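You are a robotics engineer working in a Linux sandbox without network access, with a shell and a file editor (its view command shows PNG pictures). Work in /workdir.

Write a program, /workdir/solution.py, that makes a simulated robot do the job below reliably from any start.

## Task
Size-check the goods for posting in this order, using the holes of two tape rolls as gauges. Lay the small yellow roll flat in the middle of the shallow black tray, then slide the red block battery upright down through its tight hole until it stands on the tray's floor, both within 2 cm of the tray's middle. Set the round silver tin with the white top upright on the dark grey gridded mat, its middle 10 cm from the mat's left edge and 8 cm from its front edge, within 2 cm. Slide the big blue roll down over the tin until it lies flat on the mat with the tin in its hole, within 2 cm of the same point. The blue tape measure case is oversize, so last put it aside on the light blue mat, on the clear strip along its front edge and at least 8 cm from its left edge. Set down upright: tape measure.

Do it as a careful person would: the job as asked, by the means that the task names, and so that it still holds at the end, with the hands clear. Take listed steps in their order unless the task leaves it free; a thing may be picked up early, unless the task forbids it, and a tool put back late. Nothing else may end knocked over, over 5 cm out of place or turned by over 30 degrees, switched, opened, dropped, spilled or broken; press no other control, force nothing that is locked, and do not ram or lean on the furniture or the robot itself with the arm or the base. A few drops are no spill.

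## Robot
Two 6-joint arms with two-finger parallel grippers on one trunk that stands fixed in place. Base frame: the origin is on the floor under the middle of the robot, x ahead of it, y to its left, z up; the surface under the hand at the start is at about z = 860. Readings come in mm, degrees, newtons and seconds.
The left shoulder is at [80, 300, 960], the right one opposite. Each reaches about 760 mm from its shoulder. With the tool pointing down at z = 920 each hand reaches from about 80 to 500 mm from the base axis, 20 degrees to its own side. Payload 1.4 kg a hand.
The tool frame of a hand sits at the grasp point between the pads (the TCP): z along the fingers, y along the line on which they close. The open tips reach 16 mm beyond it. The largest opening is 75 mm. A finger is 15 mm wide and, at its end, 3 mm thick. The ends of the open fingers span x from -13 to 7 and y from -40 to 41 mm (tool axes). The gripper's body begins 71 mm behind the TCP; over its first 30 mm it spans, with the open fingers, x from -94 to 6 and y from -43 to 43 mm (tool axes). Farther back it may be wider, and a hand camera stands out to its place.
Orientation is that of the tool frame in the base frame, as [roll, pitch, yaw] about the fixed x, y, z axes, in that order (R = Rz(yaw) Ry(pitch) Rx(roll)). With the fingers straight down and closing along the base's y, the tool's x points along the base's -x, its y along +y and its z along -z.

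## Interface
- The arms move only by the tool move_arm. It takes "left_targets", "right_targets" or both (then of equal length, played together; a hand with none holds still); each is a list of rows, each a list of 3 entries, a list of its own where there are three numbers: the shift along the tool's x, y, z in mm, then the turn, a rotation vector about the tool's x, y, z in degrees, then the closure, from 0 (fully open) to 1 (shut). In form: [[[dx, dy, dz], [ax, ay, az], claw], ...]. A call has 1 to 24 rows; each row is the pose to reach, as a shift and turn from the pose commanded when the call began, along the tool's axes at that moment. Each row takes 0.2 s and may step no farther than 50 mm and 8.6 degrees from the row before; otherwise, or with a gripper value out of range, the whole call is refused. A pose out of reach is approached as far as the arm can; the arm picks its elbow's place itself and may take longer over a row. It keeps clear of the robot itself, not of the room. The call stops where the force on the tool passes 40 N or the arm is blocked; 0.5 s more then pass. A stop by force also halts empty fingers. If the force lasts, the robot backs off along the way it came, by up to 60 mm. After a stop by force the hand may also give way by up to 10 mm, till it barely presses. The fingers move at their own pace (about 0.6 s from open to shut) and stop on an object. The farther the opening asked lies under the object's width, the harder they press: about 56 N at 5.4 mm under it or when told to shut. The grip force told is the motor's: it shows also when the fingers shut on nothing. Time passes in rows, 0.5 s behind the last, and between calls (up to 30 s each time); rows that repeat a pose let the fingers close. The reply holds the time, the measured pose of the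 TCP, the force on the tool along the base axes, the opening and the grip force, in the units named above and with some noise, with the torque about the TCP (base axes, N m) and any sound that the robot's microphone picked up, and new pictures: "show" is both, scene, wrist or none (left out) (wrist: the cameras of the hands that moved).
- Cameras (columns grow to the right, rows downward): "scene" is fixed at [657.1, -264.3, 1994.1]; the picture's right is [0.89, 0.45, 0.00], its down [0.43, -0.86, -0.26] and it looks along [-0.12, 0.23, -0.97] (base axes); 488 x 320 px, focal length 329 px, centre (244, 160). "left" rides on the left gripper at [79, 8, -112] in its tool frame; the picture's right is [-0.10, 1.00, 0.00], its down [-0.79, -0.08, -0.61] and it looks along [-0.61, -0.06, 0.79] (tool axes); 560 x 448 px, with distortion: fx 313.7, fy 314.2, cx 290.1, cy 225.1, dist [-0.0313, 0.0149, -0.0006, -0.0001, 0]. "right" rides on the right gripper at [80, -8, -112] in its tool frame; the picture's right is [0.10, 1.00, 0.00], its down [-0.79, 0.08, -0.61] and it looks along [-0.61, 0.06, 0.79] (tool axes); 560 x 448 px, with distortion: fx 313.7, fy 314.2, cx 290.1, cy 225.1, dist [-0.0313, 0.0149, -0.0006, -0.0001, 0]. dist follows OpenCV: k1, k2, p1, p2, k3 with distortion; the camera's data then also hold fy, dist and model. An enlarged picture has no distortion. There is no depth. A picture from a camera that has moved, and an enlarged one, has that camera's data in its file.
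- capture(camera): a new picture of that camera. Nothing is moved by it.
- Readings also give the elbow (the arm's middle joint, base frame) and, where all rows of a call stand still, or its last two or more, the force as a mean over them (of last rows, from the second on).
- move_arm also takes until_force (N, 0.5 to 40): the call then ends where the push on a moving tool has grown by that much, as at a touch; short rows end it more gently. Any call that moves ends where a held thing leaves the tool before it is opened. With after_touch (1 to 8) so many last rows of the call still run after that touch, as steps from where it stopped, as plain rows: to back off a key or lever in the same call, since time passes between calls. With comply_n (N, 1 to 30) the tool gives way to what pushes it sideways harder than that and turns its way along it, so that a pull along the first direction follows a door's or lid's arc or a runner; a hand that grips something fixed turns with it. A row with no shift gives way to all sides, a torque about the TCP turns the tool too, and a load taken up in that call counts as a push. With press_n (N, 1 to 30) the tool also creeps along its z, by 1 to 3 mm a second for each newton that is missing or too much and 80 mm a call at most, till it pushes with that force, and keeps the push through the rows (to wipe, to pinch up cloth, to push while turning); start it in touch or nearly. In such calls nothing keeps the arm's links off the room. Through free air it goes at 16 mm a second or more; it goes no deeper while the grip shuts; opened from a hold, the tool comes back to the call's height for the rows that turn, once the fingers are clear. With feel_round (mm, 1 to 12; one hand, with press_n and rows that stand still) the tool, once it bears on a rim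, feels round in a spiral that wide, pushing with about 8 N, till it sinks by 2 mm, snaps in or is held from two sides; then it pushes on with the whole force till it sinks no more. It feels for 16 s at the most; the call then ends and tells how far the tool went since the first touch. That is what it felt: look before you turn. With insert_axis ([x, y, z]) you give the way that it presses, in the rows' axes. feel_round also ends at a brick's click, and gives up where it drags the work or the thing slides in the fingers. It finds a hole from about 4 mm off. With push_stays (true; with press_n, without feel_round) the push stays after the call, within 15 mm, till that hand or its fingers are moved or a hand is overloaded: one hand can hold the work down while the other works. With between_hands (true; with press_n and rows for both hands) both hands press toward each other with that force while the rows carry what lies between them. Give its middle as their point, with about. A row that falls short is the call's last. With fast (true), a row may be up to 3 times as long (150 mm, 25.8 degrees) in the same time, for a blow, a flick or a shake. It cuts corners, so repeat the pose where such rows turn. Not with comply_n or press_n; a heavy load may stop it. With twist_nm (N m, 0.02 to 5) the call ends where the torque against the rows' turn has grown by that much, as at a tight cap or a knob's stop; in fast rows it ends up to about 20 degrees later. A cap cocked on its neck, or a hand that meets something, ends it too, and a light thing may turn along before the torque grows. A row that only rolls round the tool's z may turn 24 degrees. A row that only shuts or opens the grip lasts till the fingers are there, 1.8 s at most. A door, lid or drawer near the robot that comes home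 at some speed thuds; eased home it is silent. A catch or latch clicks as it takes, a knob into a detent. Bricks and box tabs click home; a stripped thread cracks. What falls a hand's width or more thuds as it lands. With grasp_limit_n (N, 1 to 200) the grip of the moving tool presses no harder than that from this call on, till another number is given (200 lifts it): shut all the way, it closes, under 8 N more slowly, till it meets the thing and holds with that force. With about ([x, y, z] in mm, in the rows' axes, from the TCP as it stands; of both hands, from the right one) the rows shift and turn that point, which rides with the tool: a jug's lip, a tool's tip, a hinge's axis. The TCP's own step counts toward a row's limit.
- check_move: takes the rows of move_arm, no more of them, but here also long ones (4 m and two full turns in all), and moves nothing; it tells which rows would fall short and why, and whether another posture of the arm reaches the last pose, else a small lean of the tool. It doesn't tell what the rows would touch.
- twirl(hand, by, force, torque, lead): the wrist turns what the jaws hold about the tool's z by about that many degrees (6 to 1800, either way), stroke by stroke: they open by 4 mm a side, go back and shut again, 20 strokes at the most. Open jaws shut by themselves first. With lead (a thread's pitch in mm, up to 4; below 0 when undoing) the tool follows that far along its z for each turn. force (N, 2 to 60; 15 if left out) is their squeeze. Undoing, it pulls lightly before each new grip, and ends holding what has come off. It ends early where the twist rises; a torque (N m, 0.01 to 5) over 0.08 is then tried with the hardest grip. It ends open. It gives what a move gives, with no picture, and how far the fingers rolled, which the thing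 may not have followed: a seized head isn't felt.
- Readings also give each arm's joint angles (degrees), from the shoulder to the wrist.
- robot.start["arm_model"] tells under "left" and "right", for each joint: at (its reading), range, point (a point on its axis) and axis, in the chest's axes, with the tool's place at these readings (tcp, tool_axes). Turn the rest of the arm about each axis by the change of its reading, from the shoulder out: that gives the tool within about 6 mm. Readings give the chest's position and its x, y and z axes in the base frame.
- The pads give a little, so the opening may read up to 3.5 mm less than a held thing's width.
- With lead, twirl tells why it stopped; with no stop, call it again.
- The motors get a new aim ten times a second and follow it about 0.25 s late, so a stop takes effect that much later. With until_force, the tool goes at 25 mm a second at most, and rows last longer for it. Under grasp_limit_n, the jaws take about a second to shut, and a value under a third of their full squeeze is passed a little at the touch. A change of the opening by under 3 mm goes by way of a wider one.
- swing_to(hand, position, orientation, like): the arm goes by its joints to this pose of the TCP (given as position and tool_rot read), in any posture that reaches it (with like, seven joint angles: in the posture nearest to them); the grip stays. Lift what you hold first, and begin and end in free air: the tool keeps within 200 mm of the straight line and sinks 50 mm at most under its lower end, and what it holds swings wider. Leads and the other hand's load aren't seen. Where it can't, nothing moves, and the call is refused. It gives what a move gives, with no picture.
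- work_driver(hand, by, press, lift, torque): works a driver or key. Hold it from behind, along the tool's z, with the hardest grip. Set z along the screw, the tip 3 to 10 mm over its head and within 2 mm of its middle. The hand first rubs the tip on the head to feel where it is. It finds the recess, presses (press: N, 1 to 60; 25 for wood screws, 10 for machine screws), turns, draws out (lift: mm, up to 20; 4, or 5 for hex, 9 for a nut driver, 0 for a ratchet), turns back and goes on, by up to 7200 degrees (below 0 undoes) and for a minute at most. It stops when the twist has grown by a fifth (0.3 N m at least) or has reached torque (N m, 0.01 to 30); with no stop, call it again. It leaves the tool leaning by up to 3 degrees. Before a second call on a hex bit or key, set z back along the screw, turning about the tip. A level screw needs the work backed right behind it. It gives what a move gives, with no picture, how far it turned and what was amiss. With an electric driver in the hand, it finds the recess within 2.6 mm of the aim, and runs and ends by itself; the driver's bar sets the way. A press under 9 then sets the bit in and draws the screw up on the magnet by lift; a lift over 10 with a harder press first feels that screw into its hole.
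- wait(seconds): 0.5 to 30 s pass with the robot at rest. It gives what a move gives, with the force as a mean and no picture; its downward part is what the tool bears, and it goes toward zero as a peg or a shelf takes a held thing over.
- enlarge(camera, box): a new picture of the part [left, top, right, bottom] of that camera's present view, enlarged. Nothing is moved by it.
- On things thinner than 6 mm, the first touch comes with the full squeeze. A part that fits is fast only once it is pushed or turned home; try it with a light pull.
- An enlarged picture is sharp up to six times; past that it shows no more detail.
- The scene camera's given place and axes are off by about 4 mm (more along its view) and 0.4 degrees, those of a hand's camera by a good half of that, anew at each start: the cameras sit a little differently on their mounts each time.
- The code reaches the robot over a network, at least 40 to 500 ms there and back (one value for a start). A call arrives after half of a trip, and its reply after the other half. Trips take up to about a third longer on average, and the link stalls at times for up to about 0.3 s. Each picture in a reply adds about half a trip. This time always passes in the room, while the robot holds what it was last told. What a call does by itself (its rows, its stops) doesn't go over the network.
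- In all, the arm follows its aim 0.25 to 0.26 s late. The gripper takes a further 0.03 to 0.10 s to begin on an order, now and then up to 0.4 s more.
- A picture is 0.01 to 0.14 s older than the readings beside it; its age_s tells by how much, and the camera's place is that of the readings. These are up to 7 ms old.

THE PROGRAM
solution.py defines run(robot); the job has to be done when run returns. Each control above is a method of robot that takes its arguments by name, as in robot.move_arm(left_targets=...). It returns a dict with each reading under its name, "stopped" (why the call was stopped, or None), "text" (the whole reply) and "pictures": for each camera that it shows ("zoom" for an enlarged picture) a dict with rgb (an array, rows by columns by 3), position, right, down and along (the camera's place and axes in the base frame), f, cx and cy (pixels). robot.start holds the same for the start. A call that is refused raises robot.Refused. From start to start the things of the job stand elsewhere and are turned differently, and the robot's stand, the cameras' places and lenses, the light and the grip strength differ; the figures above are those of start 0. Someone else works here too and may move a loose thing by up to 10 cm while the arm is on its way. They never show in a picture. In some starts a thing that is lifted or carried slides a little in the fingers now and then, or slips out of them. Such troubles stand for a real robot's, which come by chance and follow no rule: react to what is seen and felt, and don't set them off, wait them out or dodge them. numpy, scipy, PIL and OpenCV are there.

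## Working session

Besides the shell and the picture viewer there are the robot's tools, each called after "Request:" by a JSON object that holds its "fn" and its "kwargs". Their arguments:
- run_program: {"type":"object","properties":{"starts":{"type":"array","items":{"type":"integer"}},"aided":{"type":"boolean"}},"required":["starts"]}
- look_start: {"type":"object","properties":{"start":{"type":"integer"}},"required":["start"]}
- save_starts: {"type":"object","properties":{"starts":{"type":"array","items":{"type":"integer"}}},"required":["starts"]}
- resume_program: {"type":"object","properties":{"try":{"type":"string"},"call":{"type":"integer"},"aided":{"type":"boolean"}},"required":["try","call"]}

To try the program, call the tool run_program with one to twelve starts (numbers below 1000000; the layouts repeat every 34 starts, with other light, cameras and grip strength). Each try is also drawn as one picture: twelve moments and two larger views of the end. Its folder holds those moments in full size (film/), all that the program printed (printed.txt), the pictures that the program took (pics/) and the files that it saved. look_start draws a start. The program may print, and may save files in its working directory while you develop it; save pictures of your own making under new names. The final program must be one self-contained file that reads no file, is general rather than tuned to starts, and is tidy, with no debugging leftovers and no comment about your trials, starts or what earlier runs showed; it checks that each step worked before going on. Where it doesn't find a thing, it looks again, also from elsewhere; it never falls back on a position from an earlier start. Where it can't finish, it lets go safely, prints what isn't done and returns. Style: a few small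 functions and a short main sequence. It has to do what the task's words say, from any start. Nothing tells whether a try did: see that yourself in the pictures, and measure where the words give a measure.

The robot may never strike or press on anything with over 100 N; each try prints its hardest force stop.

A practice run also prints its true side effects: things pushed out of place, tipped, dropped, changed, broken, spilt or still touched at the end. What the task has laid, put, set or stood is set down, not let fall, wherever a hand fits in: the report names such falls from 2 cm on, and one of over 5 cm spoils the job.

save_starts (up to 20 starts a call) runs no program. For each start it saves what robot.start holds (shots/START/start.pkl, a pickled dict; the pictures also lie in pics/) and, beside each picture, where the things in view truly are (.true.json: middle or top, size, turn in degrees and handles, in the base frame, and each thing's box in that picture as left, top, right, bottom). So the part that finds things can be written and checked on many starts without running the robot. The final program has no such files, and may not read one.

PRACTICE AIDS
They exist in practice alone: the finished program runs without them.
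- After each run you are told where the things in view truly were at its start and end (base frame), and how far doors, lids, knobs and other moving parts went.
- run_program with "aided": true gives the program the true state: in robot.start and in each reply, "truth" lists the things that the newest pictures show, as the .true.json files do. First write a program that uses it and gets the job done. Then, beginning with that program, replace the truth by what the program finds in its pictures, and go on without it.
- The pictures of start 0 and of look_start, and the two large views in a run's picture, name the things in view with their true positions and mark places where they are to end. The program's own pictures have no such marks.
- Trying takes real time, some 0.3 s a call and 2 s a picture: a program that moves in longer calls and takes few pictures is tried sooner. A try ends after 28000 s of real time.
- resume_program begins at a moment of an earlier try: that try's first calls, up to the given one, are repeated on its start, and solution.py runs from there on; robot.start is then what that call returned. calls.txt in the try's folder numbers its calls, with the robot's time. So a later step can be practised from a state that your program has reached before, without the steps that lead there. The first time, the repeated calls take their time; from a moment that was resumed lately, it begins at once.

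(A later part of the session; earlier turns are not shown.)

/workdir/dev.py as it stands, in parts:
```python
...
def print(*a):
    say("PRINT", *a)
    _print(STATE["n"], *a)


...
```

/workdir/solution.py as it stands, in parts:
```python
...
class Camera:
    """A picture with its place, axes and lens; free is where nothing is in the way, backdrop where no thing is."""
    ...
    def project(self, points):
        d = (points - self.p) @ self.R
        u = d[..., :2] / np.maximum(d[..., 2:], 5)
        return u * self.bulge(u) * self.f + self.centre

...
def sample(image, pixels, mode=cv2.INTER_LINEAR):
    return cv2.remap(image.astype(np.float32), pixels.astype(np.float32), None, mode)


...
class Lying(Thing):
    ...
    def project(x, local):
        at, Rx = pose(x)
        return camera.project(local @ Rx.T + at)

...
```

Request:
{"fn": "run_program", "kwargs": {"starts": [108,109,110,111,113,114,116,117,118,119,120,121]}}

```text
start 108: the program ran to its end; ended at 367 s after 206 calls; force stops 0; side effects: none; picture: runs/029_start108/film.png
truly, at the start (base frame, mm): insulating tape middle [479.0, -156.0, 869.0], turned 114.0 degrees; antistatic tray top [480.0, -10.0, 863.0], turned -90.0 degrees; block battery middle [422.0, -249.0, 884.0], turned 174.0 degrees; alcohol pad tin middle [527.0, 353.0, 871.0], turned -124.0 degrees; gridded bench mat middle [794.0, 63.0, 861.0], turned -90.0 degrees; masking tape middle [488.0, 164.0, 872.0], turned 14.0 degrees; tape measure middle [508.0, -377.0, 893.0], turned -57.0 degrees; blue mat front top [627.0, -25.0, 864.0], turned -90.0 degrees; supply lead plug middle [638.0, 400.0, 863.0], turned -90.0 degrees; fine screwdriver middle [571.0, -376.0, 865.0], turned 92.0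 degrees; fine screwdriver middle [588.0, -380.0, 865.0], turned 90.0 degrees; fine screwdriver middle [605.0, -384.0, 865.0], turned 88.0 degrees; reset lever middle [670.0, 129.0, 894.0], turned to -0.0 degrees (shut 0.0, open 22.0); antistatic tray middle [480.0, -10.0, 871.0], turned -90.0 degrees; four-port controller board middle [676.0, 76.0, 882.0], turned -90.0 degrees; solder reel middle [642.0, -405.0, 873.0], turned -90.0 degrees
truly, at the end (base frame, mm): insulating tape middle [482.0, -10.0, 873.0], turned 116.0 degrees; antistatic tray top [480.0, -10.0, 863.0], turned -90.0 degrees; block battery middle [483.0, -10.0, 888.0], turned -145.0 degrees; alcohol pad tin middle [648.0, 264.0, 873.0], turned -119.0 degrees; gridded bench mat middle [794.0, 63.0, 861.0], turned -90.0 degrees; masking tape middle [645.0, 270.0, 874.0], turned 27.0 degrees; tape measure middle [632.0, -124.0, 897.0], turned 71.0 degrees; blue mat front top [627.0, -25.0, 864.0], turned -90.0 degrees
truly, parts that move: reset lever turns from 0 (shut) to 22 (open) degrees: -0 at the start, -0 to -0 on the way, -0 at the end; disc hub turns from 0 (shut) to 360 (open) degrees: -0 at the start, -0 to -0 on the way, 0 at the end; fan push switch slides from 0 (shut) to 3 (open) mm: -0 at the start, -0 to -0 on the way, -0 at the end; fan rotor turns from 0 (shut) to 360 (open) degrees: 0 at the start, 0 to 0 on the way, 0 at the end
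all things are in place

start 109: the program ran to its end; ended at 349 s after 188 calls; force stops 0; side effects: none; picture: runs/029_start109/film.png
truly, at the start (base frame, mm): insulating tape middle [475.0, -101.0, 869.0], turned -176.0 degrees; antistatic tray top [480.0, 40.0, 863.0], turned -90.0 degrees; block battery middle [499.0, -252.0, 884.0], turned 87.0 degrees; alcohol pad tin middle [469.0, 406.0, 871.0], turned -103.0 degrees; gridded bench mat middle [794.0, 113.0, 861.0], turned -90.0 degrees; masking tape middle [490.0, 247.0, 872.0], turned 148.0 degrees; tape measure middle [485.0, -362.0, 893.0], turned -45.0 degrees; blue mat front top [627.0, 25.0, 864.0], turned -90.0 degrees; fine screwdriver middle [571.0, -326.0, 865.0], turned 92.0 degrees; fine screwdriver middle [588.0, -330.0, 865.0], turned 90.0 degrees; fine screwdriver middle [605.0, -334.0, 865.0], turned 88.0 degrees; solder reel middle [642.0, -355.0, 873.0], turned -90.0 degrees; antistatic tray middle [480.0, 40.0, 871.0], turned -90.0 degrees; green test board middle [685.0, -285.0, 865.0], turned -86.0 degrees; four-port controller board middle [676.0, 126.0, 882.0], turned -90.0 degrees; iron cord middle [697.0, -474.0, 867.0]
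truly, at the end (base frame, mm): insulating tape middle [485.0, 43.0, 873.0], turned -178.0 degrees; antistatic tray top [480.0, 40.0, 863.0], turned -90.0 degrees; block battery middle [487.0, 45.0, 888.0], turned 130.0 degrees; alcohol pad tin middle [649.0, 313.0, 873.0], turned -118.0 degrees; gridded bench mat middle [794.0, 113.0, 861.0], turned -90.0 degrees; masking tape middle [649.0, 317.0, 874.0], turned 153.0 degrees; tape measure middle [632.0, -75.0, 898.0], turned 66.0 degrees; blue mat front top [627.0, 25.0, 864.0], turned -90.0 degrees; cleaning cloth middle [418.0, 818.0, 861.0], its own corners [[332.0, 893.0, 861.0], [343.0, 736.0, 861.0], [500.0, 745.0, 861.0], [489.0, 902.0, 861.0]], 100% lying open
truly, parts that move: disc hub turns from 0 (shut) to 360 (open) degrees: -0 at the start, -0 to -0 on the way, -0 at the end; reset lever turns from 0 (shut) to 22 (open) degrees: -0 at the start, -0 to -0 on the way, -0 at the end; fan push switch slides from 0 (shut) to 3 (open) mm: -0 at the start, -0 to -0 on the way, -0 at the end; fan rotor turns from 0 (shut) to 360 (open) degrees: 0 at the start, 0 to 0 on the way, 0 at the end
all things are in place

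start 110: the program ran to its end; ended at 327 s after 195 calls; force stops 0; side effects: none; picture: runs/029_start110/film.png
truly, at the start (base frame, mm): insulating tape middle [527.0, -187.0, 869.0], turned -104.0 degrees; antistatic tray top [480.0, -60.0, 863.0], turned -90.0 degrees; block battery middle [416.0, -299.0, 884.0], turned -135.0 degrees; alcohol pad tin middle [506.0, 282.0, 871.0], turned 5.0 degrees; gridded bench mat middle [794.0, 13.0, 861.0], turned -90.0 degrees; masking tape middle [496.0, 109.0, 872.0], turned 171.0 degrees; tape measure middle [505.0, -298.0, 893.0], turned 45.0 degrees; blue mat front top [627.0, -75.0, 864.0], turned -90.0 degrees; fine screwdriver middle [571.0, -426.0, 865.0], turned 92.0 degrees; fine screwdriver middle [588.0, -430.0, 865.0], turned 90.0 degrees; supply lead plug middle [638.0, 350.0, 863.0], turned -90.0 degrees; antistatic tray middle [480.0, -60.0, 871.0], turned -90.0 degrees; fine screwdriver middle [605.0, -434.0, 865.0], turned 88.0 degrees; solder reel middle [642.0, -455.0, 873.0], turned -90.0 degrees; green test board middle [685.0, -385.0, 865.0], turned -86.0 degrees; antistatic brush middle [590.0, 570.0, 868.0], turned 0.0 degrees
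truly, at the end (base frame, mm): insulating tape middle [479.0, -60.0, 873.0], turned -163.0 degrees; antistatic tray top [480.0, -60.0, 863.0], turned -90.0 degrees; block battery middle [481.0, -58.0, 888.0], turned -59.0 degrees; alcohol pad tin middle [646.0, 214.0, 873.0], turned -2.0 degrees; gridded bench mat middle [794.0, 13.0, 861.0], turned -90.0 degrees; masking tape middle [645.0, 218.0, 874.0], turned -160.0 degrees; tape measure middle [633.0, -163.0, 897.0], turned 66.0 degrees; blue mat front top [627.0, -75.0, 864.0], turned -90.0 degrees; cleaning cloth middle [418.0, 718.0, 861.0], its own corners [[332.0, 793.0, 861.0], [343.0, 636.0, 861.0], [500.0, 645.0, 861.0], [489.0, 802.0, 861.0]], 100% lying open
truly, parts that move: disc hub turns from 0 (shut) to 360 (open) degrees: -0 at the start, -0 to -0 on the way, 0 at the end; lens sled slides from 0 (shut) to 11 (open) mm: 0 at the start, 0 to 0 on the way, 0 at the end; fan rotor turns from 0 (shut) to 360 (open) degrees: 0 at the start, 0 to 0 on the way, 0 at the end; fan push switch slides from 0 (shut) to 3 (open) mm: -0 at the start, -0 to -0 on the way, -0 at the end; reset lever turns from 0 (shut) to 22 (open) degrees: -0 at the start, -0 to -0 on the way, -0 at the end
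all things are in place

start 111: the program ran to its end; ended at 393 s after 238 calls; force stops 0; side effects: none; picture: runs/029_start111/film.png
truly, at the start (base frame, mm): insulating tape middle [523.0, -102.0, 869.0], turned -26.0 degrees; antistatic tray top [530.0, 40.0, 863.0], turned -90.0 degrees; block battery middle [439.0, -185.0, 884.0], turned -133.0 degrees; alcohol pad tin middle [570.0, 316.0, 871.0], turned 143.0 degrees; gridded bench mat middle [844.0, 113.0, 861.0], turned -90.0 degrees; masking tape middle [514.0, 193.0, 872.0], turned -92.0 degrees; tape measure middle [536.0, -327.0, 893.0], turned -93.0 degrees; blue mat front top [677.0, 25.0, 864.0], turned -90.0 degrees; fine screwdriver middle [621.0, -326.0, 865.0], turned 92.0 degrees; fine screwdriver middle [638.0, -330.0, 865.0], turned 90.0 degrees; fine screwdriver middle [655.0, -334.0, 865.0], turned 88.0 degrees; antistatic tray middle [530.0, 40.0, 871.0], turned -90.0 degrees; solder reel middle [692.0, -355.0, 873.0], turned -90.0 degrees; supply lead plug middle [688.0, 450.0, 863.0], turned -90.0 degrees; green test board middle [735.0, -285.0, 865.0], turned -86.0 degrees; four-port controller board middle [726.0, 126.0, 882.0], turned -90.0 degrees
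truly, at the end (base frame, mm): insulating tape middle [534.0, 44.0, 873.0], turned -45.0 degrees; antistatic tray top [530.0, 40.0, 863.0], turned -90.0 degrees; block battery middle [535.0, 45.0, 888.0], turned -144.0 degrees; alcohol pad tin middle [706.0, 311.0, 873.0], turned 157.0 degrees; gridded bench mat middle [844.0, 113.0, 861.0], turned -90.0 degrees; masking tape middle [705.0, 309.0, 874.0], turned -98.0 degrees; tape measure middle [686.0, -75.0, 897.0], turned -128.0 degrees; blue mat front top [677.0, 25.0, 864.0], turned -90.0 degrees
truly, parts that move: top grey pedestal drawer slides from 0 (shut) to 455 (open) mm: 0 at the start, 0 to 0 on the way, 0 at the end; disc hub turns from 0 (shut) to 360 (open) degrees: -0 at the start, -0 to -0 on the way, -0 at the end; fan rotor turns from 0 (shut) to 360 (open) degrees: 0 at the start, 0 to 0 on the way, 0 at the end; fan push switch slides from 0 (shut) to 3 (open) mm: -0 at the start, -0 to -0 on the way, -0 at the end; reset lever turns from 0 (shut) to 22 (open) degrees: -0 at the start, -0 to -0 on the way, -0 at the end
the blue roll does not seem to be where it was
all things are in place

start 113: the program ran to its end; ended at 386 s after 253 calls; force stops 0; side effects: none; picture: runs/029_start113/film.png
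truly, at the start (base frame, mm): insulating tape middle [543.0, -105.0, 869.0], turned 45.0 degrees; antistatic tray top [530.0, 40.0, 863.0], turned -90.0 degrees; block battery middle [580.0, -187.0, 884.0], turned -173.0 degrees; alcohol pad tin middle [549.0, 390.0, 871.0], turned -45.0 degrees; gridded bench mat middle [844.0, 113.0, 861.0], turned -90.0 degrees; masking tape middle [517.0, 201.0, 872.0], turned -87.0 degrees; tape measure middle [516.0, -372.0, 893.0], turned 166.0 degrees; blue mat front top [677.0, 25.0, 864.0], turned -90.0 degrees; fine screwdriver middle [621.0, -326.0, 865.0], turned 92.0 degrees; fine screwdriver middle [638.0, -330.0, 865.0], turned 90.0 degrees; fine screwdriver middle [655.0, -334.0, 865.0], turned 88.0 degrees; antistatic tray middle [530.0, 40.0, 871.0], turned -90.0 degrees; supply lead plug middle [688.0, 450.0, 863.0], turned -90.0 degrees; green test board middle [735.0, -285.0, 865.0], turned -86.0 degrees; four-port controller board middle [726.0, 126.0, 882.0], turned -90.0 degrees; iron cord middle [747.0, -474.0, 867.0]
truly, at the end (base frame, mm): insulating tape middle [535.0, 45.0, 873.0], turned 42.0 degrees; antistatic tray top [530.0, 40.0, 863.0], turned -90.0 degrees; block battery middle [534.0, 44.0, 888.0], turned -145.0 degrees; alcohol pad tin middle [700.0, 315.0, 873.0], turned -53.0 degrees; gridded bench mat middle [844.0, 113.0, 861.0], turned -90.0 degrees; masking tape middle [701.0, 320.0, 874.0], turned -63.0 degrees; tape measure middle [681.0, -77.0, 897.0], turned -129.0 degrees; blue mat front top [677.0, 25.0, 864.0], turned -90.0 degrees; cleaning cloth middle [468.0, 818.0, 861.0], its own corners [[382.0, 893.0, 861.0], [393.0, 736.0, 861.0], [550.0, 745.0, 861.0], [539.0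, 902.0, 861.0]], 100% lying open
truly, parts that move: top grey pedestal drawer slides from 0 (shut) to 455 (open) mm: 0 at the start, 0 to 0 on the way, 0 at the end; disc hub turns from 0 (shut) to 360 (open) degrees: -0 at the start, -0 to -0 on the way, -0 at the end; reset lever turns from 0 (shut) to 22 (open) degrees: -0 at the start, -0 to -0 on the way, -0 at the end; fan push switch slides from 0 (shut) to 3 (open) mm: -0 at the start, -0 to -0 on the way, -0 at the end; fan rotor turns from 0 (shut) to 360 (open) degrees: 0 at the start, 0 to 0 on the way, 0 at the end; lens sled slides from 0 (shut) to 11 (open) mm: 0 at the start, 0 to 0 on the way, 0 at the end
the tape measure does not seem to be where it was
all things are in place

start 114: the program ran to its end; ended at 323 s after 230 calls; force stops 0; side effects: none; picture: runs/029_start114/film.png
truly, at the start (base frame, mm): insulating tape middle [497.0, -145.0, 869.0], turned 95.0 degrees; antistatic tray top [480.0, -10.0, 863.0], turned -90.0 degrees; block battery middle [445.0, -226.0, 884.0], turned 6.0 degrees; alcohol pad tin middle [468.0, 282.0, 871.0], turned 171.0 degrees; gridded bench mat middle [794.0, 63.0, 861.0], turned -90.0 degrees; masking tape middle [480.0, 180.0, 872.0], turned -90.0 degrees; tape measure middle [509.0, -336.0, 893.0], turned -8.0 degrees; blue mat front top [627.0, -25.0, 864.0], turned -90.0 degrees; fine screwdriver middle [571.0, -376.0, 865.0], turned 92.0 degrees; fine screwdriver middle [588.0, -380.0, 865.0], turned 90.0 degrees; fine screwdriver middle [605.0, -384.0, 865.0], turned 88.0 degrees; supply lead plug middle [638.0, 400.0, 863.0], turned -90.0 degrees; solder reel middle [642.0, -405.0, 873.0], turned -90.0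 degrees; green test board middle [685.0, -335.0, 865.0], turned -86.0 degrees; antistatic tray middle [480.0, -10.0, 871.0], turned -90.0 degrees; four-port controller board middle [676.0, 76.0, 882.0], turned -90.0 degrees
truly, at the end (base frame, mm): insulating tape middle [482.0, -7.0, 873.0], turned 80.0 degrees; antistatic tray top [480.0, -10.0, 863.0], turned -90.0 degrees; block battery middle [483.0, -6.0, 888.0], turned 35.0 degrees; alcohol pad tin middle [649.0, 261.0, 873.0], turned 161.0 degrees; gridded bench mat middle [794.0, 63.0, 861.0], turned -90.0 degrees; masking tape middle [647.0, 267.0, 874.0], turned -80.0 degrees; tape measure middle [635.0, -127.0, 898.0], turned 67.0 degrees; blue mat front top [627.0, -25.0, 864.0], turned -90.0 degrees; cleaning cloth middle [418.0, 768.0, 861.0], its own corners [[332.0, 843.0, 861.0], [343.0, 686.0, 861.0], [500.0, 695.0, 861.0], [489.0, 852.0, 861.0]], 100% lying open
truly, parts that move: disc hub turns from 0 (shut) to 360 (open) degrees: -0 at the start, -0 to -0 on the way, -0 at the end; reset lever turns from 0 (shut) to 22 (open) degrees: -0 at the start, -0 to -0 on the way, -0 at the end; fan push switch slides from 0 (shut) to 3 (open) mm: -0 at the start, -0 to -0 on the way, -0 at the end; fan rotor turns from 0 (shut) to 360 (open) degrees: 0 at the start, 0 to 0 on the way, 0 at the end
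the tin does not seem to be where it was
all things are in place

start 116: the program ran to its end; ended at 322 s after 201 calls; force stops 0; side effects: none; picture: runs/029_start116/film.png
truly, at the start (base frame, mm): insulating tape middle [479.0, -197.0, 869.0], turned -76.0 degrees; antistatic tray top [480.0, -60.0, 863.0], turned -90.0 degrees; block battery middle [550.0, -339.0, 884.0], turned 10.0 degrees; alcohol pad tin middle [481.0, 246.0, 871.0], turned 32.0 degrees; gridded bench mat middle [794.0, 13.0, 861.0], turned -90.0 degrees; masking tape middle [491.0, 104.0, 872.0], turned 172.0 degrees; tape measure middle [474.0, -339.0, 893.0], turned -179.0 degrees; blue mat front top [627.0, -75.0, 864.0], turned -90.0 degrees; supply lead plug middle [638.0, 350.0, 863.0], turned -90.0 degrees; antistatic tray middle [480.0, -60.0, 871.0], turned -90.0 degrees; fine screwdriver middle [571.0, -426.0, 865.0], turned 92.0 degrees; fine screwdriver middle [588.0, -430.0, 865.0], turned 90.0 degrees; fine screwdriver middle [605.0, -434.0, 865.0], turned 88.0 degrees; supply lead middle [716.0, 449.0, 863.0]; solder reel middle [642.0, -455.0, 873.0], turned -90.0 degrees; four-port controller board middle [676.0, 26.0, 882.0], turned -90.0 degrees
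truly, at the end (base frame, mm): insulating tape middle [481.0, -58.0, 873.0], turned -75.0 degrees; antistatic tray top [480.0, -60.0, 863.0], turned -90.0 degrees; block battery middle [482.0, -57.0, 888.0], turned 31.0 degrees; alcohol pad tin middle [649.0, 214.0, 873.0], turned 30.0 degrees; gridded bench mat middle [794.0, 13.0, 861.0], turned -90.0 degrees; masking tape middle [652.0, 219.0, 874.0], turned -173.0 degrees; tape measure middle [632.0, -178.0, 897.0], turned -114.0 degrees; blue mat front top [627.0, -75.0, 864.0], turned -90.0 degrees
truly, parts that move: disc hub turns from 0 (shut) to 360 (open) degrees: -0 at the start, -0 to -0 on the way, -0 at the end; fan push switch slides from 0 (shut) to 3 (open) mm: -0 at the start, -0 to -0 on the way, -0 at the end; fan rotor turns from 0 (shut) to 360 (open) degrees: 0 at the start, 0 to 0 on the way, 0 at the end; reset lever turns from 0 (shut) to 22 (open) degrees: -0 at the start, -0 to -0 on the way, -0 at the end
all things are in place

start 117: the program ran to its end; ended at 346 s after 204 calls; force stops 0; side effects: none; picture: runs/029_start117/film.png
truly, at the start (base frame, mm): insulating tape middle [491.0, -178.0, 869.0], turned -58.0 degrees; antistatic tray top [480.0, -10.0, 863.0], turned -90.0 degrees; block battery middle [520.0, -262.0, 884.0], turned -177.0 degrees; alcohol pad tin middle [462.0, 319.0, 871.0], turned -160.0 degrees; gridded bench mat middle [794.0, 63.0, 861.0], turned -90.0 degrees; masking tape middle [465.0, 158.0, 872.0], turned -8.0 degrees; tape measure middle [445.0, -334.0, 893.0], turned -51.0 degrees; blue mat front top [627.0, -25.0, 864.0], turned -90.0 degrees; fine screwdriver middle [571.0, -376.0, 865.0], turned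 92.0 degrees; fine screwdriver middle [588.0, -380.0, 865.0], turned 90.0 degrees; fine screwdriver middle [605.0, -384.0, 865.0], turned 88.0 degrees; antistatic tray middle [480.0, -10.0, 871.0], turned -90.0 degrees; four-port controller board middle [676.0, 76.0, 882.0], turned -90.0 degrees; solder reel middle [642.0, -405.0, 873.0], turned -90.0 degrees; supply lead middle [716.0, 499.0, 863.0]; green test board middle [685.0, -335.0, 865.0], turned -86.0 degrees
truly, at the end (base frame, mm): insulating tape middle [482.0, -9.0, 873.0], turned -54.0 degrees; antistatic tray top [480.0, -10.0, 863.0], turned -90.0 degrees; block battery middle [482.0, -7.0, 888.0], turned -145.0 degrees; alcohol pad tin middle [650.0, 262.0, 873.0], turned -167.0 degrees; gridded bench mat middle [794.0, 63.0, 861.0], turned -90.0 degrees; masking tape middle [651.0, 257.0, 874.0], turned -4.0 degrees; tape measure middle [633.0, -127.0, 897.0], turned 65.0 degrees; blue mat front top [627.0, -25.0, 864.0], turned -90.0 degrees
truly, parts that move: disc hub turns from 0 (shut) to 360 (open) degrees: -0 at the start, -0 to -0 on the way, -0 at the end; fan push switch slides from 0 (shut) to 3 (open) mm: -0 at the start, -0 to -0 on the way, -0 at the end; fan rotor turns from 0 (shut) to 360 (open) degrees: 0 at the start, 0 to 0 on the way, 0 at the end; reset lever turns from 0 (shut) to 22 (open) degrees: -0 at the start, -0 to -0 on the way, -0 at the end
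all things are in place

start 118: the program ran to its end; ended at 363 s after 213 calls; force stops 0; side effects: none; picture: runs/029_start118/film.png
truly, at the start (base frame, mm): insulating tape middle [484.0, -142.0, 869.0], turned 101.0 degrees; antistatic tray top [480.0, -10.0, 863.0], turned -90.0 degrees; block battery middle [428.0, -254.0, 884.0], turned -81.0 degrees; alcohol pad tin middle [520.0, 337.0, 871.0], turned 170.0 degrees; gridded bench mat middle [794.0, 63.0, 861.0], turned -90.0 degrees; masking tape middle [498.0, 152.0, 872.0], turned -99.0 degrees; tape measure middle [498.0, -306.0, 893.0], turned -4.0 degrees; blue mat front top [627.0, -25.0, 864.0], turned -90.0 degrees; supply lead plug middle [638.0, 400.0, 863.0], turned -90.0 degrees; fine screwdriver middle [571.0, -376.0, 865.0], turned 92.0 degrees; fine screwdriver middle [588.0, -380.0, 865.0], turned 90.0 degrees; fine screwdriver middle [605.0, -384.0, 865.0], turned 88.0 degrees; antistatic tray middle [480.0, -10.0, 871.0], turned -90.0 degrees; four-port controller board middle [676.0, 76.0, 882.0], turned -90.0 degrees; solder reel middle [642.0, -405.0, 873.0], turned -90.0 degrees; supply lead middle [716.0, 499.0, 863.0]
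truly, at the end (base frame, mm): insulating tape middle [480.0, -4.0, 873.0], turned 69.0 degrees; antistatic tray top [480.0, -10.0, 863.0], turned -90.0 degrees; block battery middle [481.0, -2.0, 888.0], turned -54.0 degrees; alcohol pad tin middle [646.0, 262.0, 873.0], turned 151.0 degrees; gridded bench mat middle [794.0, 63.0, 861.0], turned -90.0 degrees; masking tape middle [645.0, 267.0, 874.0], turned -83.0 degrees; tape measure middle [633.0, -128.0, 897.0], turned 66.0 degrees; blue mat front top [627.0, -25.0, 864.0], turned -90.0 degrees
truly, parts that move: disc hub turns from 0 (shut) to 360 (open) degrees: -0 at the start, -0 to -0 on the way, -0 at the end; fan rotor turns from 0 (shut) to 360 (open) degrees: 0 at the start, 0 to 0 on the way, 0 at the end; fan push switch slides from 0 (shut) to 3 (open) mm: -0 at the start, -0 to -0 on the way, -0 at the end; reset lever turns from 0 (shut) to 22 (open) degrees: -0 at the start, -0 to -0 on the way, -0 at the end; voltage dial turns from 0 (shut) to 240 (open) degrees: 0 at the start, 0 to 0 on the way, 0 at the end
the tin does not seem to be where it was
all things are in place

start 119: the program ran to its end; ended at 321 s after 224 calls; force stops 0; side effects: none; picture: runs/029_start119/film.png
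truly, at the start (base frame, mm): insulating tape middle [496.0, -199.0, 869.0], turned 53.0 degrees; antistatic tray top [480.0, -60.0, 863.0], turned -90.0 degrees; block battery middle [419.0, -250.0, 884.0], turned 102.0 degrees; alcohol pad tin middle [494.0, 251.0, 871.0], turned 103.0 degrees; gridded bench mat middle [794.0, 13.0, 861.0], turned -90.0 degrees; masking tape middle [496.0, 102.0, 872.0], turned 83.0 degrees; tape measure middle [478.0, -377.0, 893.0], turned -58.0 degrees; blue mat front top [627.0, -75.0, 864.0], turned -90.0 degrees; supply lead plug middle [638.0, 350.0, 863.0], turned -90.0 degrees; antistatic tray middle [480.0, -60.0, 871.0], turned -90.0 degrees; fine screwdriver middle [571.0, -426.0, 865.0], turned 92.0 degrees; fine screwdriver middle [588.0, -430.0, 865.0], turned 90.0 degrees; fine screwdriver middle [605.0, -434.0, 865.0], turned 88.0 degrees; antistatic brush middle [590.0, 570.0, 868.0], turned 0.0 degrees; reset lever middle [670.0, 79.0, 894.0], turned to -0.0 degrees (shut 0.0, open 22.0); supply lead middle [716.0, 449.0, 863.0]
truly, at the end (base frame, mm): insulating tape middle [482.0, -59.0, 873.0], turned 55.0 degrees; antistatic tray top [480.0, -60.0, 863.0], turned -90.0 degrees; block battery middle [481.0, -59.0, 888.0], turned 119.0 degrees; alcohol pad tin middle [644.0, 211.0, 873.0], turned 100.0 degrees; gridded bench mat middle [794.0, 13.0, 861.0], turned -90.0 degrees; masking tape middle [642.0, 217.0, 874.0], turned 120.0 degrees; tape measure middle [628.0, -175.0, 897.0], turned 66.0 degrees; blue mat front top [627.0, -75.0, 864.0], turned -90.0 degrees; cleaning cloth middle [418.0, 718.0, 861.0], its own corners [[332.0, 793.0, 861.0], [343.0, 636.0, 861.0], [500.0, 645.0, 861.0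], [489.0, 802.0, 861.0]], 100% lying open
truly, parts that move: reset lever turns from 0 (shut) to 22 (open) degrees: -0 at the start, -0 to -0 on the way, -0 at the end; disc hub turns from 0 (shut) to 360 (open) degrees: -0 at the start, -0 to -0 on the way, -0 at the end; fan push switch slides from 0 (shut) to 3 (open) mm: -0 at the start, -0 to -0 on the way, -0 at the end; fan rotor turns from 0 (shut) to 360 (open) degrees: 0 at the start, 0 to 0 on the way, 0 at the end
all things are in place

start 120: the program ran to its end; ended at 310 s after 210 calls; force stops 0; side effects: none; picture: runs/029_start120/film.png
truly, at the start (base frame, mm): insulating tape middle [473.0, -124.0, 869.0], turned 28.0 degrees; antistatic tray top [480.0, 40.0, 863.0], turned -90.0 degrees; block battery middle [522.0, -229.0, 884.0], turned -173.0 degrees; alcohol pad tin middle [466.0, 391.0, 871.0], turned 147.0 degrees; gridded bench mat middle [794.0, 113.0, 861.0], turned -90.0 degrees; masking tape middle [489.0, 222.0, 872.0], turned -136.0 degrees; tape measure middle [506.0, -361.0, 893.0], turned -81.0 degrees; blue mat front top [627.0, 25.0, 864.0], turned -90.0 degrees; fine screwdriver middle [571.0, -326.0, 865.0], turned 92.0 degrees; fine screwdriver middle [588.0, -330.0, 865.0], turned 90.0 degrees; fine screwdriver middle [605.0, -334.0, 865.0], turned 88.0 degrees; solder reel middle [642.0, -355.0, 873.0], turned -90.0 degrees; antistatic tray middle [480.0, 40.0, 871.0], turned -90.0 degrees; supply lead plug middle [638.0, 450.0, 863.0], turned -90.0 degrees; green test board middle [685.0, -285.0, 865.0], turned -86.0 degrees; four-port controller board middle [676.0, 126.0, 882.0], turned -90.0 degrees
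truly, at the end (base frame, mm): insulating tape middle [485.0, 45.0, 873.0], turned 30.0 degrees; antistatic tray top [480.0, 40.0, 863.0], turned -90.0 degrees; block battery middle [486.0, 46.0, 888.0], turned -141.0 degrees; alcohol pad tin middle [650.0, 314.0, 873.0], turned 136.0 degrees; gridded bench mat middle [794.0, 113.0, 861.0], turned -90.0 degrees; masking tape middle [647.0, 319.0, 874.0], turned -129.0 degrees; tape measure middle [632.0, -90.0, 897.0], turned 61.0 degrees; blue mat front top [627.0, 25.0, 864.0], turned -90.0 degrees
truly, parts that move: disc hub turns from 0 (shut) to 360 (open) degrees: -0 at the start, -0 to -0 on the way, -0 at the end; fan rotor turns from 0 (shut) to 360 (open) degrees: 0 at the start, 0 to 0 on the way, 0 at the end; reset lever turns from 0 (shut) to 22 (open) degrees: -0 at the start, -0 to -0 on the way, -0 at the end; fan push switch slides from 0 (shut) to 3 (open) mm: -0 at the start, -0 to -0 on the way, -0 at the end
all things are in place

start 121: the program ran to its end; ended at 418 s after 253 calls; force stops 0; side effects: none; picture: runs/029_start121/film.png
truly, at the start (base frame, mm): insulating tape middle [472.0, -138.0, 869.0], turned 5.0 degrees; antistatic tray top [480.0, -10.0, 863.0], turned -90.0 degrees; block battery middle [396.0, -200.0, 884.0], turned 145.0 degrees; alcohol pad tin middle [461.0, 289.0, 871.0], turned -6.0 degrees; gridded bench mat middle [794.0, 63.0, 861.0], turned -90.0 degrees; masking tape middle [483.0, 160.0, 872.0], turned 89.0 degrees; tape measure middle [467.0, -394.0, 893.0], turned 143.0 degrees; blue mat front top [627.0, -25.0, 864.0], turned -90.0 degrees; fine screwdriver middle [571.0, -376.0, 865.0], turned 92.0 degrees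; fine screwdriver middle [588.0, -380.0, 865.0], turned 90.0 degrees; fine screwdriver middle [605.0, -384.0, 865.0], turned 88.0 degrees; supply lead plug middle [638.0, 400.0, 863.0], turned -90.0 degrees; solder reel middle [642.0, -405.0, 873.0], turned -90.0 degrees; green test board middle [685.0, -335.0, 865.0], turned -86.0 degrees; antistatic tray middle [480.0, -10.0, 871.0], turned -90.0 degrees; four-port controller board middle [676.0, 76.0, 882.0], turned -90.0 degrees
truly, at the end (base frame, mm): insulating tape middle [480.0, -4.0, 873.0], turned -44.0 degrees; antistatic tray top [480.0, -10.0, 863.0], turned -90.0 degrees; block battery middle [482.0, -3.0, 888.0], turned 125.0 degrees; alcohol pad tin middle [651.0, 265.0, 873.0], turned -8.0 degrees; gridded bench mat middle [794.0, 63.0, 861.0], turned -90.0 degrees; masking tape middle [651.0, 268.0, 874.0], turned 116.0 degrees; tape measure middle [631.0, -123.0, 897.0], turned -110.0 degrees; blue mat front top [627.0, -25.0, 864.0], turned -90.0 degrees; cleaning cloth middle [418.0, 768.0, 861.0], its own corners [[332.0, 843.0, 861.0], [343.0, 686.0, 861.0], [500.0, 695.0, 861.0], [489.0, 852.0, 861.0]], 100% lying open
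truly, parts that move: disc hub turns from 0 (shut) to 360 (open) degrees: -0 at the start, -0 to -0 on the way, -0 at the end; fan rotor turns from 0 (shut) to 360 (open) degrees: 0 at the start, 0 to 0 on the way, 0 at the end; reset lever turns from 0 (shut) to 22 (open) degrees: -0 at the start, -0 to -0 on the way, -0 at the end; fan push switch slides from 0 (shut) to 3 (open) mm: -0 at the start, -0 to -0 on the way, -0 at the end
the left arm was stopped: stopped in row 3 (left hand): the held thing left the tool; the commanded pose is now the measured one
the left arm was stopped: stopped in row 10 (left hand): the held thing left the tool; the commanded pose is now the measured one
all things are in place
```

```bash
cd /workdir && cat > fin2.py <<'P'
import numpy as np
D={108:[(482,-10),(480,-10),(483,-10),(648,264),(794,63),(645,270),(632,-124),(627,-25)],
109:[(485,43),(480,40),(487,45),(649,313),(794,113),(649,317),(632,-75),(627,25)],
110:[(479,-60),(480,-60),(481,-58),(646,214),(794,13),(645,218),(633,-163),(627,-75)],
111:[(534,44),(530,40),(535,45),(706,311),(844,113),(705,309),(686,-75),(677,25)],
113:[(535,45),(530,40),(534,44),(700,315),(844,113),(701,320),(681,-77),(677,25)],
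114:[(482,-7),(480,-10),(483,-6),(649,261),(794,63),(647,267),(635,-127),(627,-25)],
116:[(481,-58),(480,-60),(482,-57),(649,214),(794,13),(652,219),(632,-178),(627,-75)],
117:[(482,-9),(480,-10),(482,-7),(650,262),(794,63),(651,257),(633,-127),(627,-25)],
118:[(480,-4),(480,-10),(481,-2),(646,262),(794,63),(645,267),(633,-128),(627,-25)],
119:[(482,-59),(480,-60),(481,-59),(644,211),(794,13),(642,217),(628,-175),(627,-75)],
120:[(485,45),(480,40),(486,46),(650,314),(794,113),(647,319),(632,-90),(627,25)],
121:[(480,-4),(480,-10),(482,-3),(651,265),(794,63),(651,268),(631,-123),(627,-25)]}
for s,v in D.items():
    y,t,b,tin,m,bl,c,st=map(np.array,v); p=m+[-145,200]; n=np.linalg.norm
    print(s,"yellow %.1f battery %.1f tin %.1f blue %.1f case"%(n(y-t),n(b-t),n(tin-p),n(bl-p)),c-st)
P
python3 fin2.py; md5sum solution.py final_v2.py; ls runs/029_start121/film; awk '$4!="enlarge"{printf "%s:%s:%s  ",$1,$2,substr($4,1,1)}' runs/029_start121/calls.txt; echo; ls runs/029_start121/pics | grep left | tr '\n' ' '
```

```text
108 yellow 2.0 battery 3.0 tin 1.4 blue 8.1 case [  5 -99]
109 yellow 5.8 battery 8.6 tin 0.0 blue 4.0 case [   5 -100]
110 yellow 1.0 battery 2.2 tin 3.2 blue 6.4 case [  6 -88]
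111 yellow 5.7 battery 7.1 tin 7.3 blue 7.2 case [   9 -100]
113 yellow 7.1 battery 5.7 tin 2.2 blue 7.3 case [   4 -102]
114 yellow 3.6 battery 5.0 tin 2.0 blue 4.5 case [   8 -102]
116 yellow 2.2 battery 3.6 tin 1.0 blue 6.7 case [   5 -103]
117 yellow 2.2 battery 3.6 tin 1.4 blue 6.3 case [   6 -102]
118 yellow 6.0 battery 8.1 tin 3.2 blue 5.7 case [   6 -103]
119 yellow 2.2 battery 1.4 tin 5.4 blue 8.1 case [   1 -100]
120 yellow 7.1 battery 8.5 tin 1.4 blue 6.3 case [   5 -115]
121 yellow 6.0 battery 7.3 tin 2.8 blue 5.4 case [  4 -98]
368d21e05346fcc476c116d79598ef31  solution.py
368d21e05346fcc476c116d79598ef31  final_v2.py
00_0s.png
01_23s.png
02_47s.png
03_71s.png
04_95s.png
05_118s.png
06_158s.png
07_205s.png
08_256s.png
09_306s.png
10_373s.png
11_418s.png
1:1.8:m  2:6.1:m  3:8.0:m  4:12.3:m  5:12.4:c  14:22.6:m  15:28.3:m  16:29.3:m  17:30.4:m  18:32.9:m  19:34.0:m  20:36.4:m  21:38.1:m  22:39.2:m  23:41.6:m  24:43.2:m  25:47.3:m  26:47.4:c  28:49.5:m  29:51.3:m  30:52.2:m  31:53.0:m  32:53.9:m  33:54.9:m  34:55.8:m  35:56.6:m  36:57.5:m  37:58.4:m  38:59.6:m  39:61.3:m  40:63.1:m  41:66.7:m  42:71.0:m  43:71.1:c  52:78.8:m  53:84.0:m  54:85.0:m  55:87.3:m  56:88.2:m  57:89.2:m  58:91.1:m  59:92.5:m  60:94.6:m  61:95.7:m  62:98.1:m  63:99.9:m  64:104.6:m  65:105.7:m  66:107.6:m  67:108.5:m  68:109.5:m  69:111.1:m  70:112.0:m  71:112.8:m  72:113.7:m  73:114.5:m  74:115.4:m  75:116.3:m  76:117.1:m  77:118.4:m  78:120.0:m  79:122.1:m  80:125.6:m  81:129.9:m  82:130.1:c  91:141.7:m  92:146.4:m  93:147.5:m  94:149.9:m  95:151.0:m  96:153.0:m  97:153.8:m  98:155.3:m  99:157.0:m  100:158.0:m  101:160.4:m  102:161.3:m  103:165.4:m  104:166.5:m  105:168.3:m  106:169.2:m  107:170.0:m  108:170.9:m  109:171.8:m  110:173.0:m  111:174.7:m  112:176.7:m  113:179.8:m  114:184.1:m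  115:184.3:c  124:205.4:m  125:211.0:m  126:211.8:m  127:212.9:m  128:215.1:m  129:216.2:m  130:217.8:m  131:218.9:m  132:220.7:m  133:221.8:m  134:223.9:m  135:224.7:m  136:225.9:m  137:227.1:m  138:228.5:m  139:230.4:m  140:233.1:m  141:237.4:m  142:237.6:c  151:255.7:m  152:261.2:m  153:262.3:m  154:264.6:m  155:265.6:m  156:267.4:m  157:268.4:m  158:270.1:m  159:271.1:m  160:273.3:m  161:274.2:m  162:275.3:m  163:277.8:m  164:279.3:m  165:281.2:m  166:283.6:m  167:288.0:m  168:288.1:c  177:306.1:m  178:311.6:m  179:312.7:m  180:315.2:m  181:316.2:m  182:318.0:m  183:319.1:m  184:320.7:m  185:321.8:m  186:324.2:m  187:325.4:m  188:326.5:m  189:329.6:m  190:329.7:c  192:331.8:m  193:333.4:m  194:334.4:m  195:336.2:m  196:337.1:m  197:338.0:m  198:339.0:m  199:339.9:m  200:340.7:m  201:341.6:m  202:342.8:m  203:344.5:m  204:346.4:m  205:349.5:m  206:353.8:m  207:353.9:c  216:363.6:m  217:367.7:m  218:368.8:m  219:372.4:m  220:373.4:m  221:375.0:m  222:376.9:m  223:377.8:m  224:379.6:m  225:380.7:m  226:382.9:m  227:383.9:m  228:389.9:m  229:391.1:m  230:392.2:m  231:393.6:m  232:394.5:m  233:395.3:m  234:396.2:m  235:397.0:m  236:397.9:m  237:398.8:m  238:399.6:m  239:401.0:m  240:402.6:m  241:404.9:m  242:410.4:m  243:411.3:m  244:415.6:m  245:415.7:c  
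000_left.json 000_left.png 113_left.json 113_left.png 116_left.json 116_left.png 121_left.json 121_left.png 126_left.json 126_left.png 152_left.json 152_left.png 154_left.json 154_left.png 159_left.json 159_left.png 181_left.json 181_left.png 183_left.json 183_left.png 188_left.json 188_left.png 210_left.json 210_left.png 212_left.json 212_left.png 216_left.json 216_left.png 224_left.json 224_left.png 226_left.json 226_left.png # notes (working)
```

View /workdir/runs/029_start121/film.png

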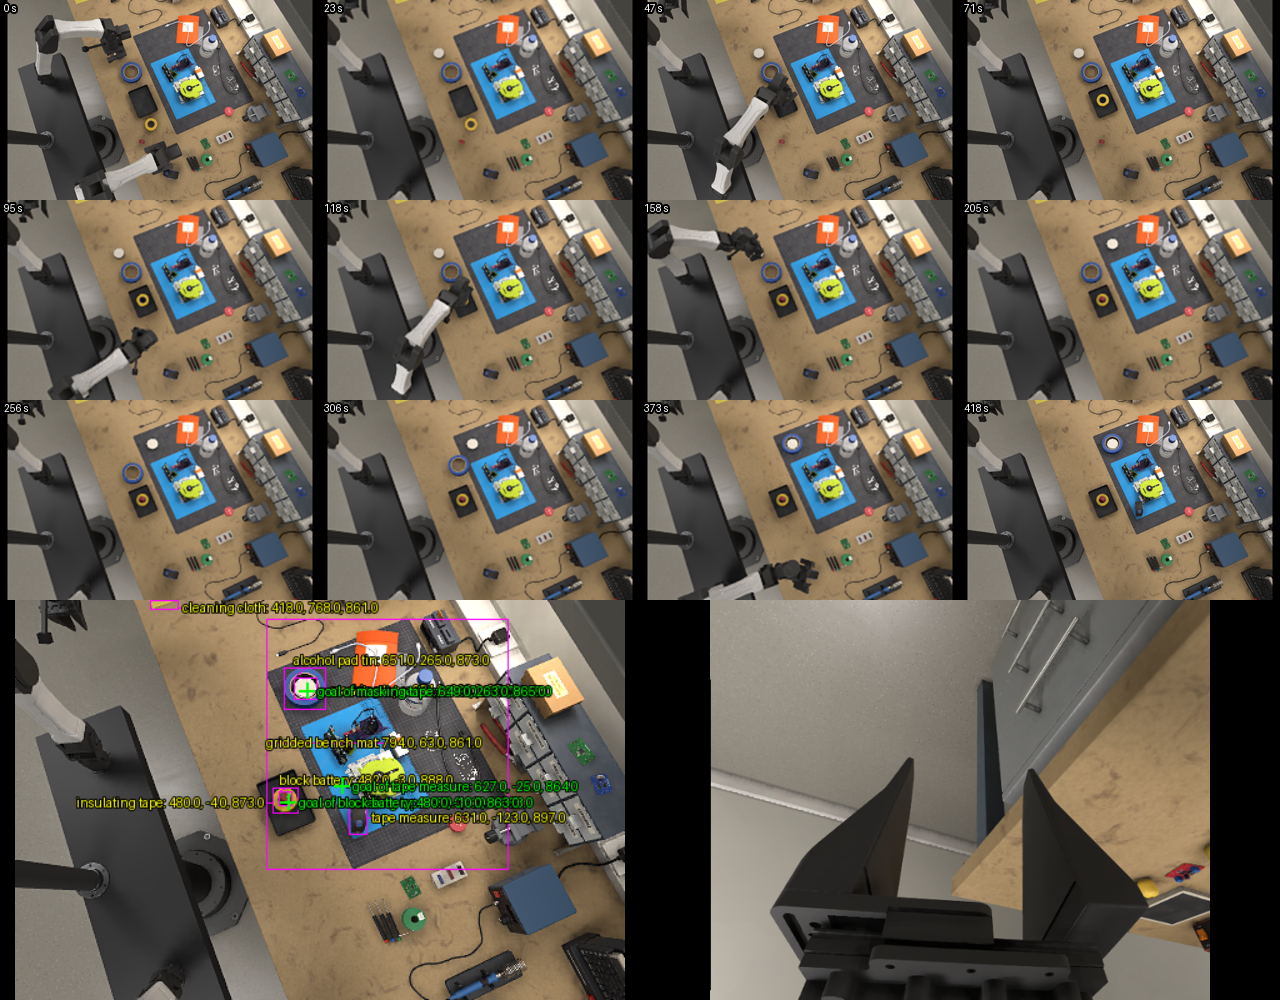

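View /workdir/runs/029_start120/film.png

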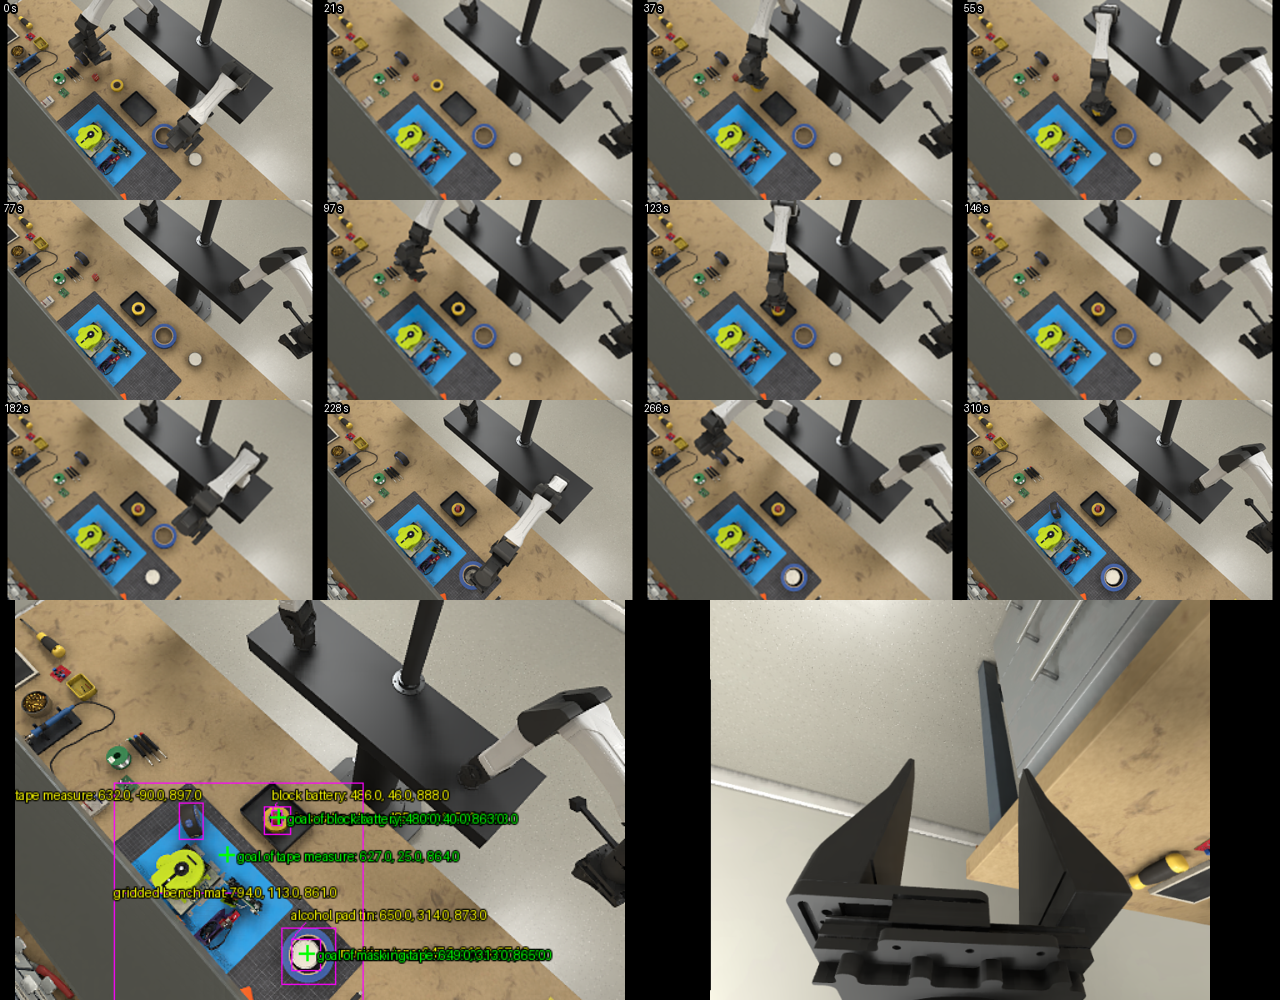

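```bash
cd /workdir && ls runs/029_start120/pics | grep png | tail -22 | tr '\n' ' '; cat > top120.py <<'P'
import json,glob,sys,numpy as np,cv2
from PIL import Image
import solution as S
def cam(png):
    d=json.load(open(png[:-4]+".json")); d["rgb"]=np.array(Image.open(png).convert("RGB")); return d
run,cx,cy=sys.argv[1],float(sys.argv[2]),float(sys.argv[3])
fs=sorted(glob.glob(run+"/pics/*zoom*.png"))[-8:]
print(json.load(open(fs[0][:-4]+".json")).keys())
best=None
for f in fs:
    c=S.Camera(cam(f)); px=c.project(np.array([cx,cy,864.])); h,w=c.free.shape
    m=min(px[0],px[1],w-px[0],h-px[1])
    if best is None or m>best[0]: best=(m,c,f)
m,c,f=best; print(f,m)
u,v=np.meshgrid(np.arange(800),np.arange(600))
P=np.dstack([cx+75-v/4,cy+100-u/4,np.full(u.shape,864.)])
Image.fromarray(S.sample(c.rgb,c.project(P)).clip(0,255).astype(np.uint8)).save(sys.argv[4])
P
python3 top120.py runs/029_start120 632 -90 end120.png
```

```text
196_zoom.png 197_zoom.png 198_zoom.png 199_zoom.png 200_zoom.png 201_zoom.png 202_zoom.png 203_zoom.png 206_right.png 209_right.png 214_right.png 220_right.png 232_scene.png 233_zoom.png 234_zoom.png 235_zoom.png 236_zoom.png 237_zoom.png 238_zoom.png 239_zoom.png 240_zoom.png 241_zoom.png dict_keys(['position', 'right', 'down', 'along', 'f', 'cx', 'cy', 'age_s'])
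runs/029_start120/pics/237_zoom.png 116.07949632793503
```

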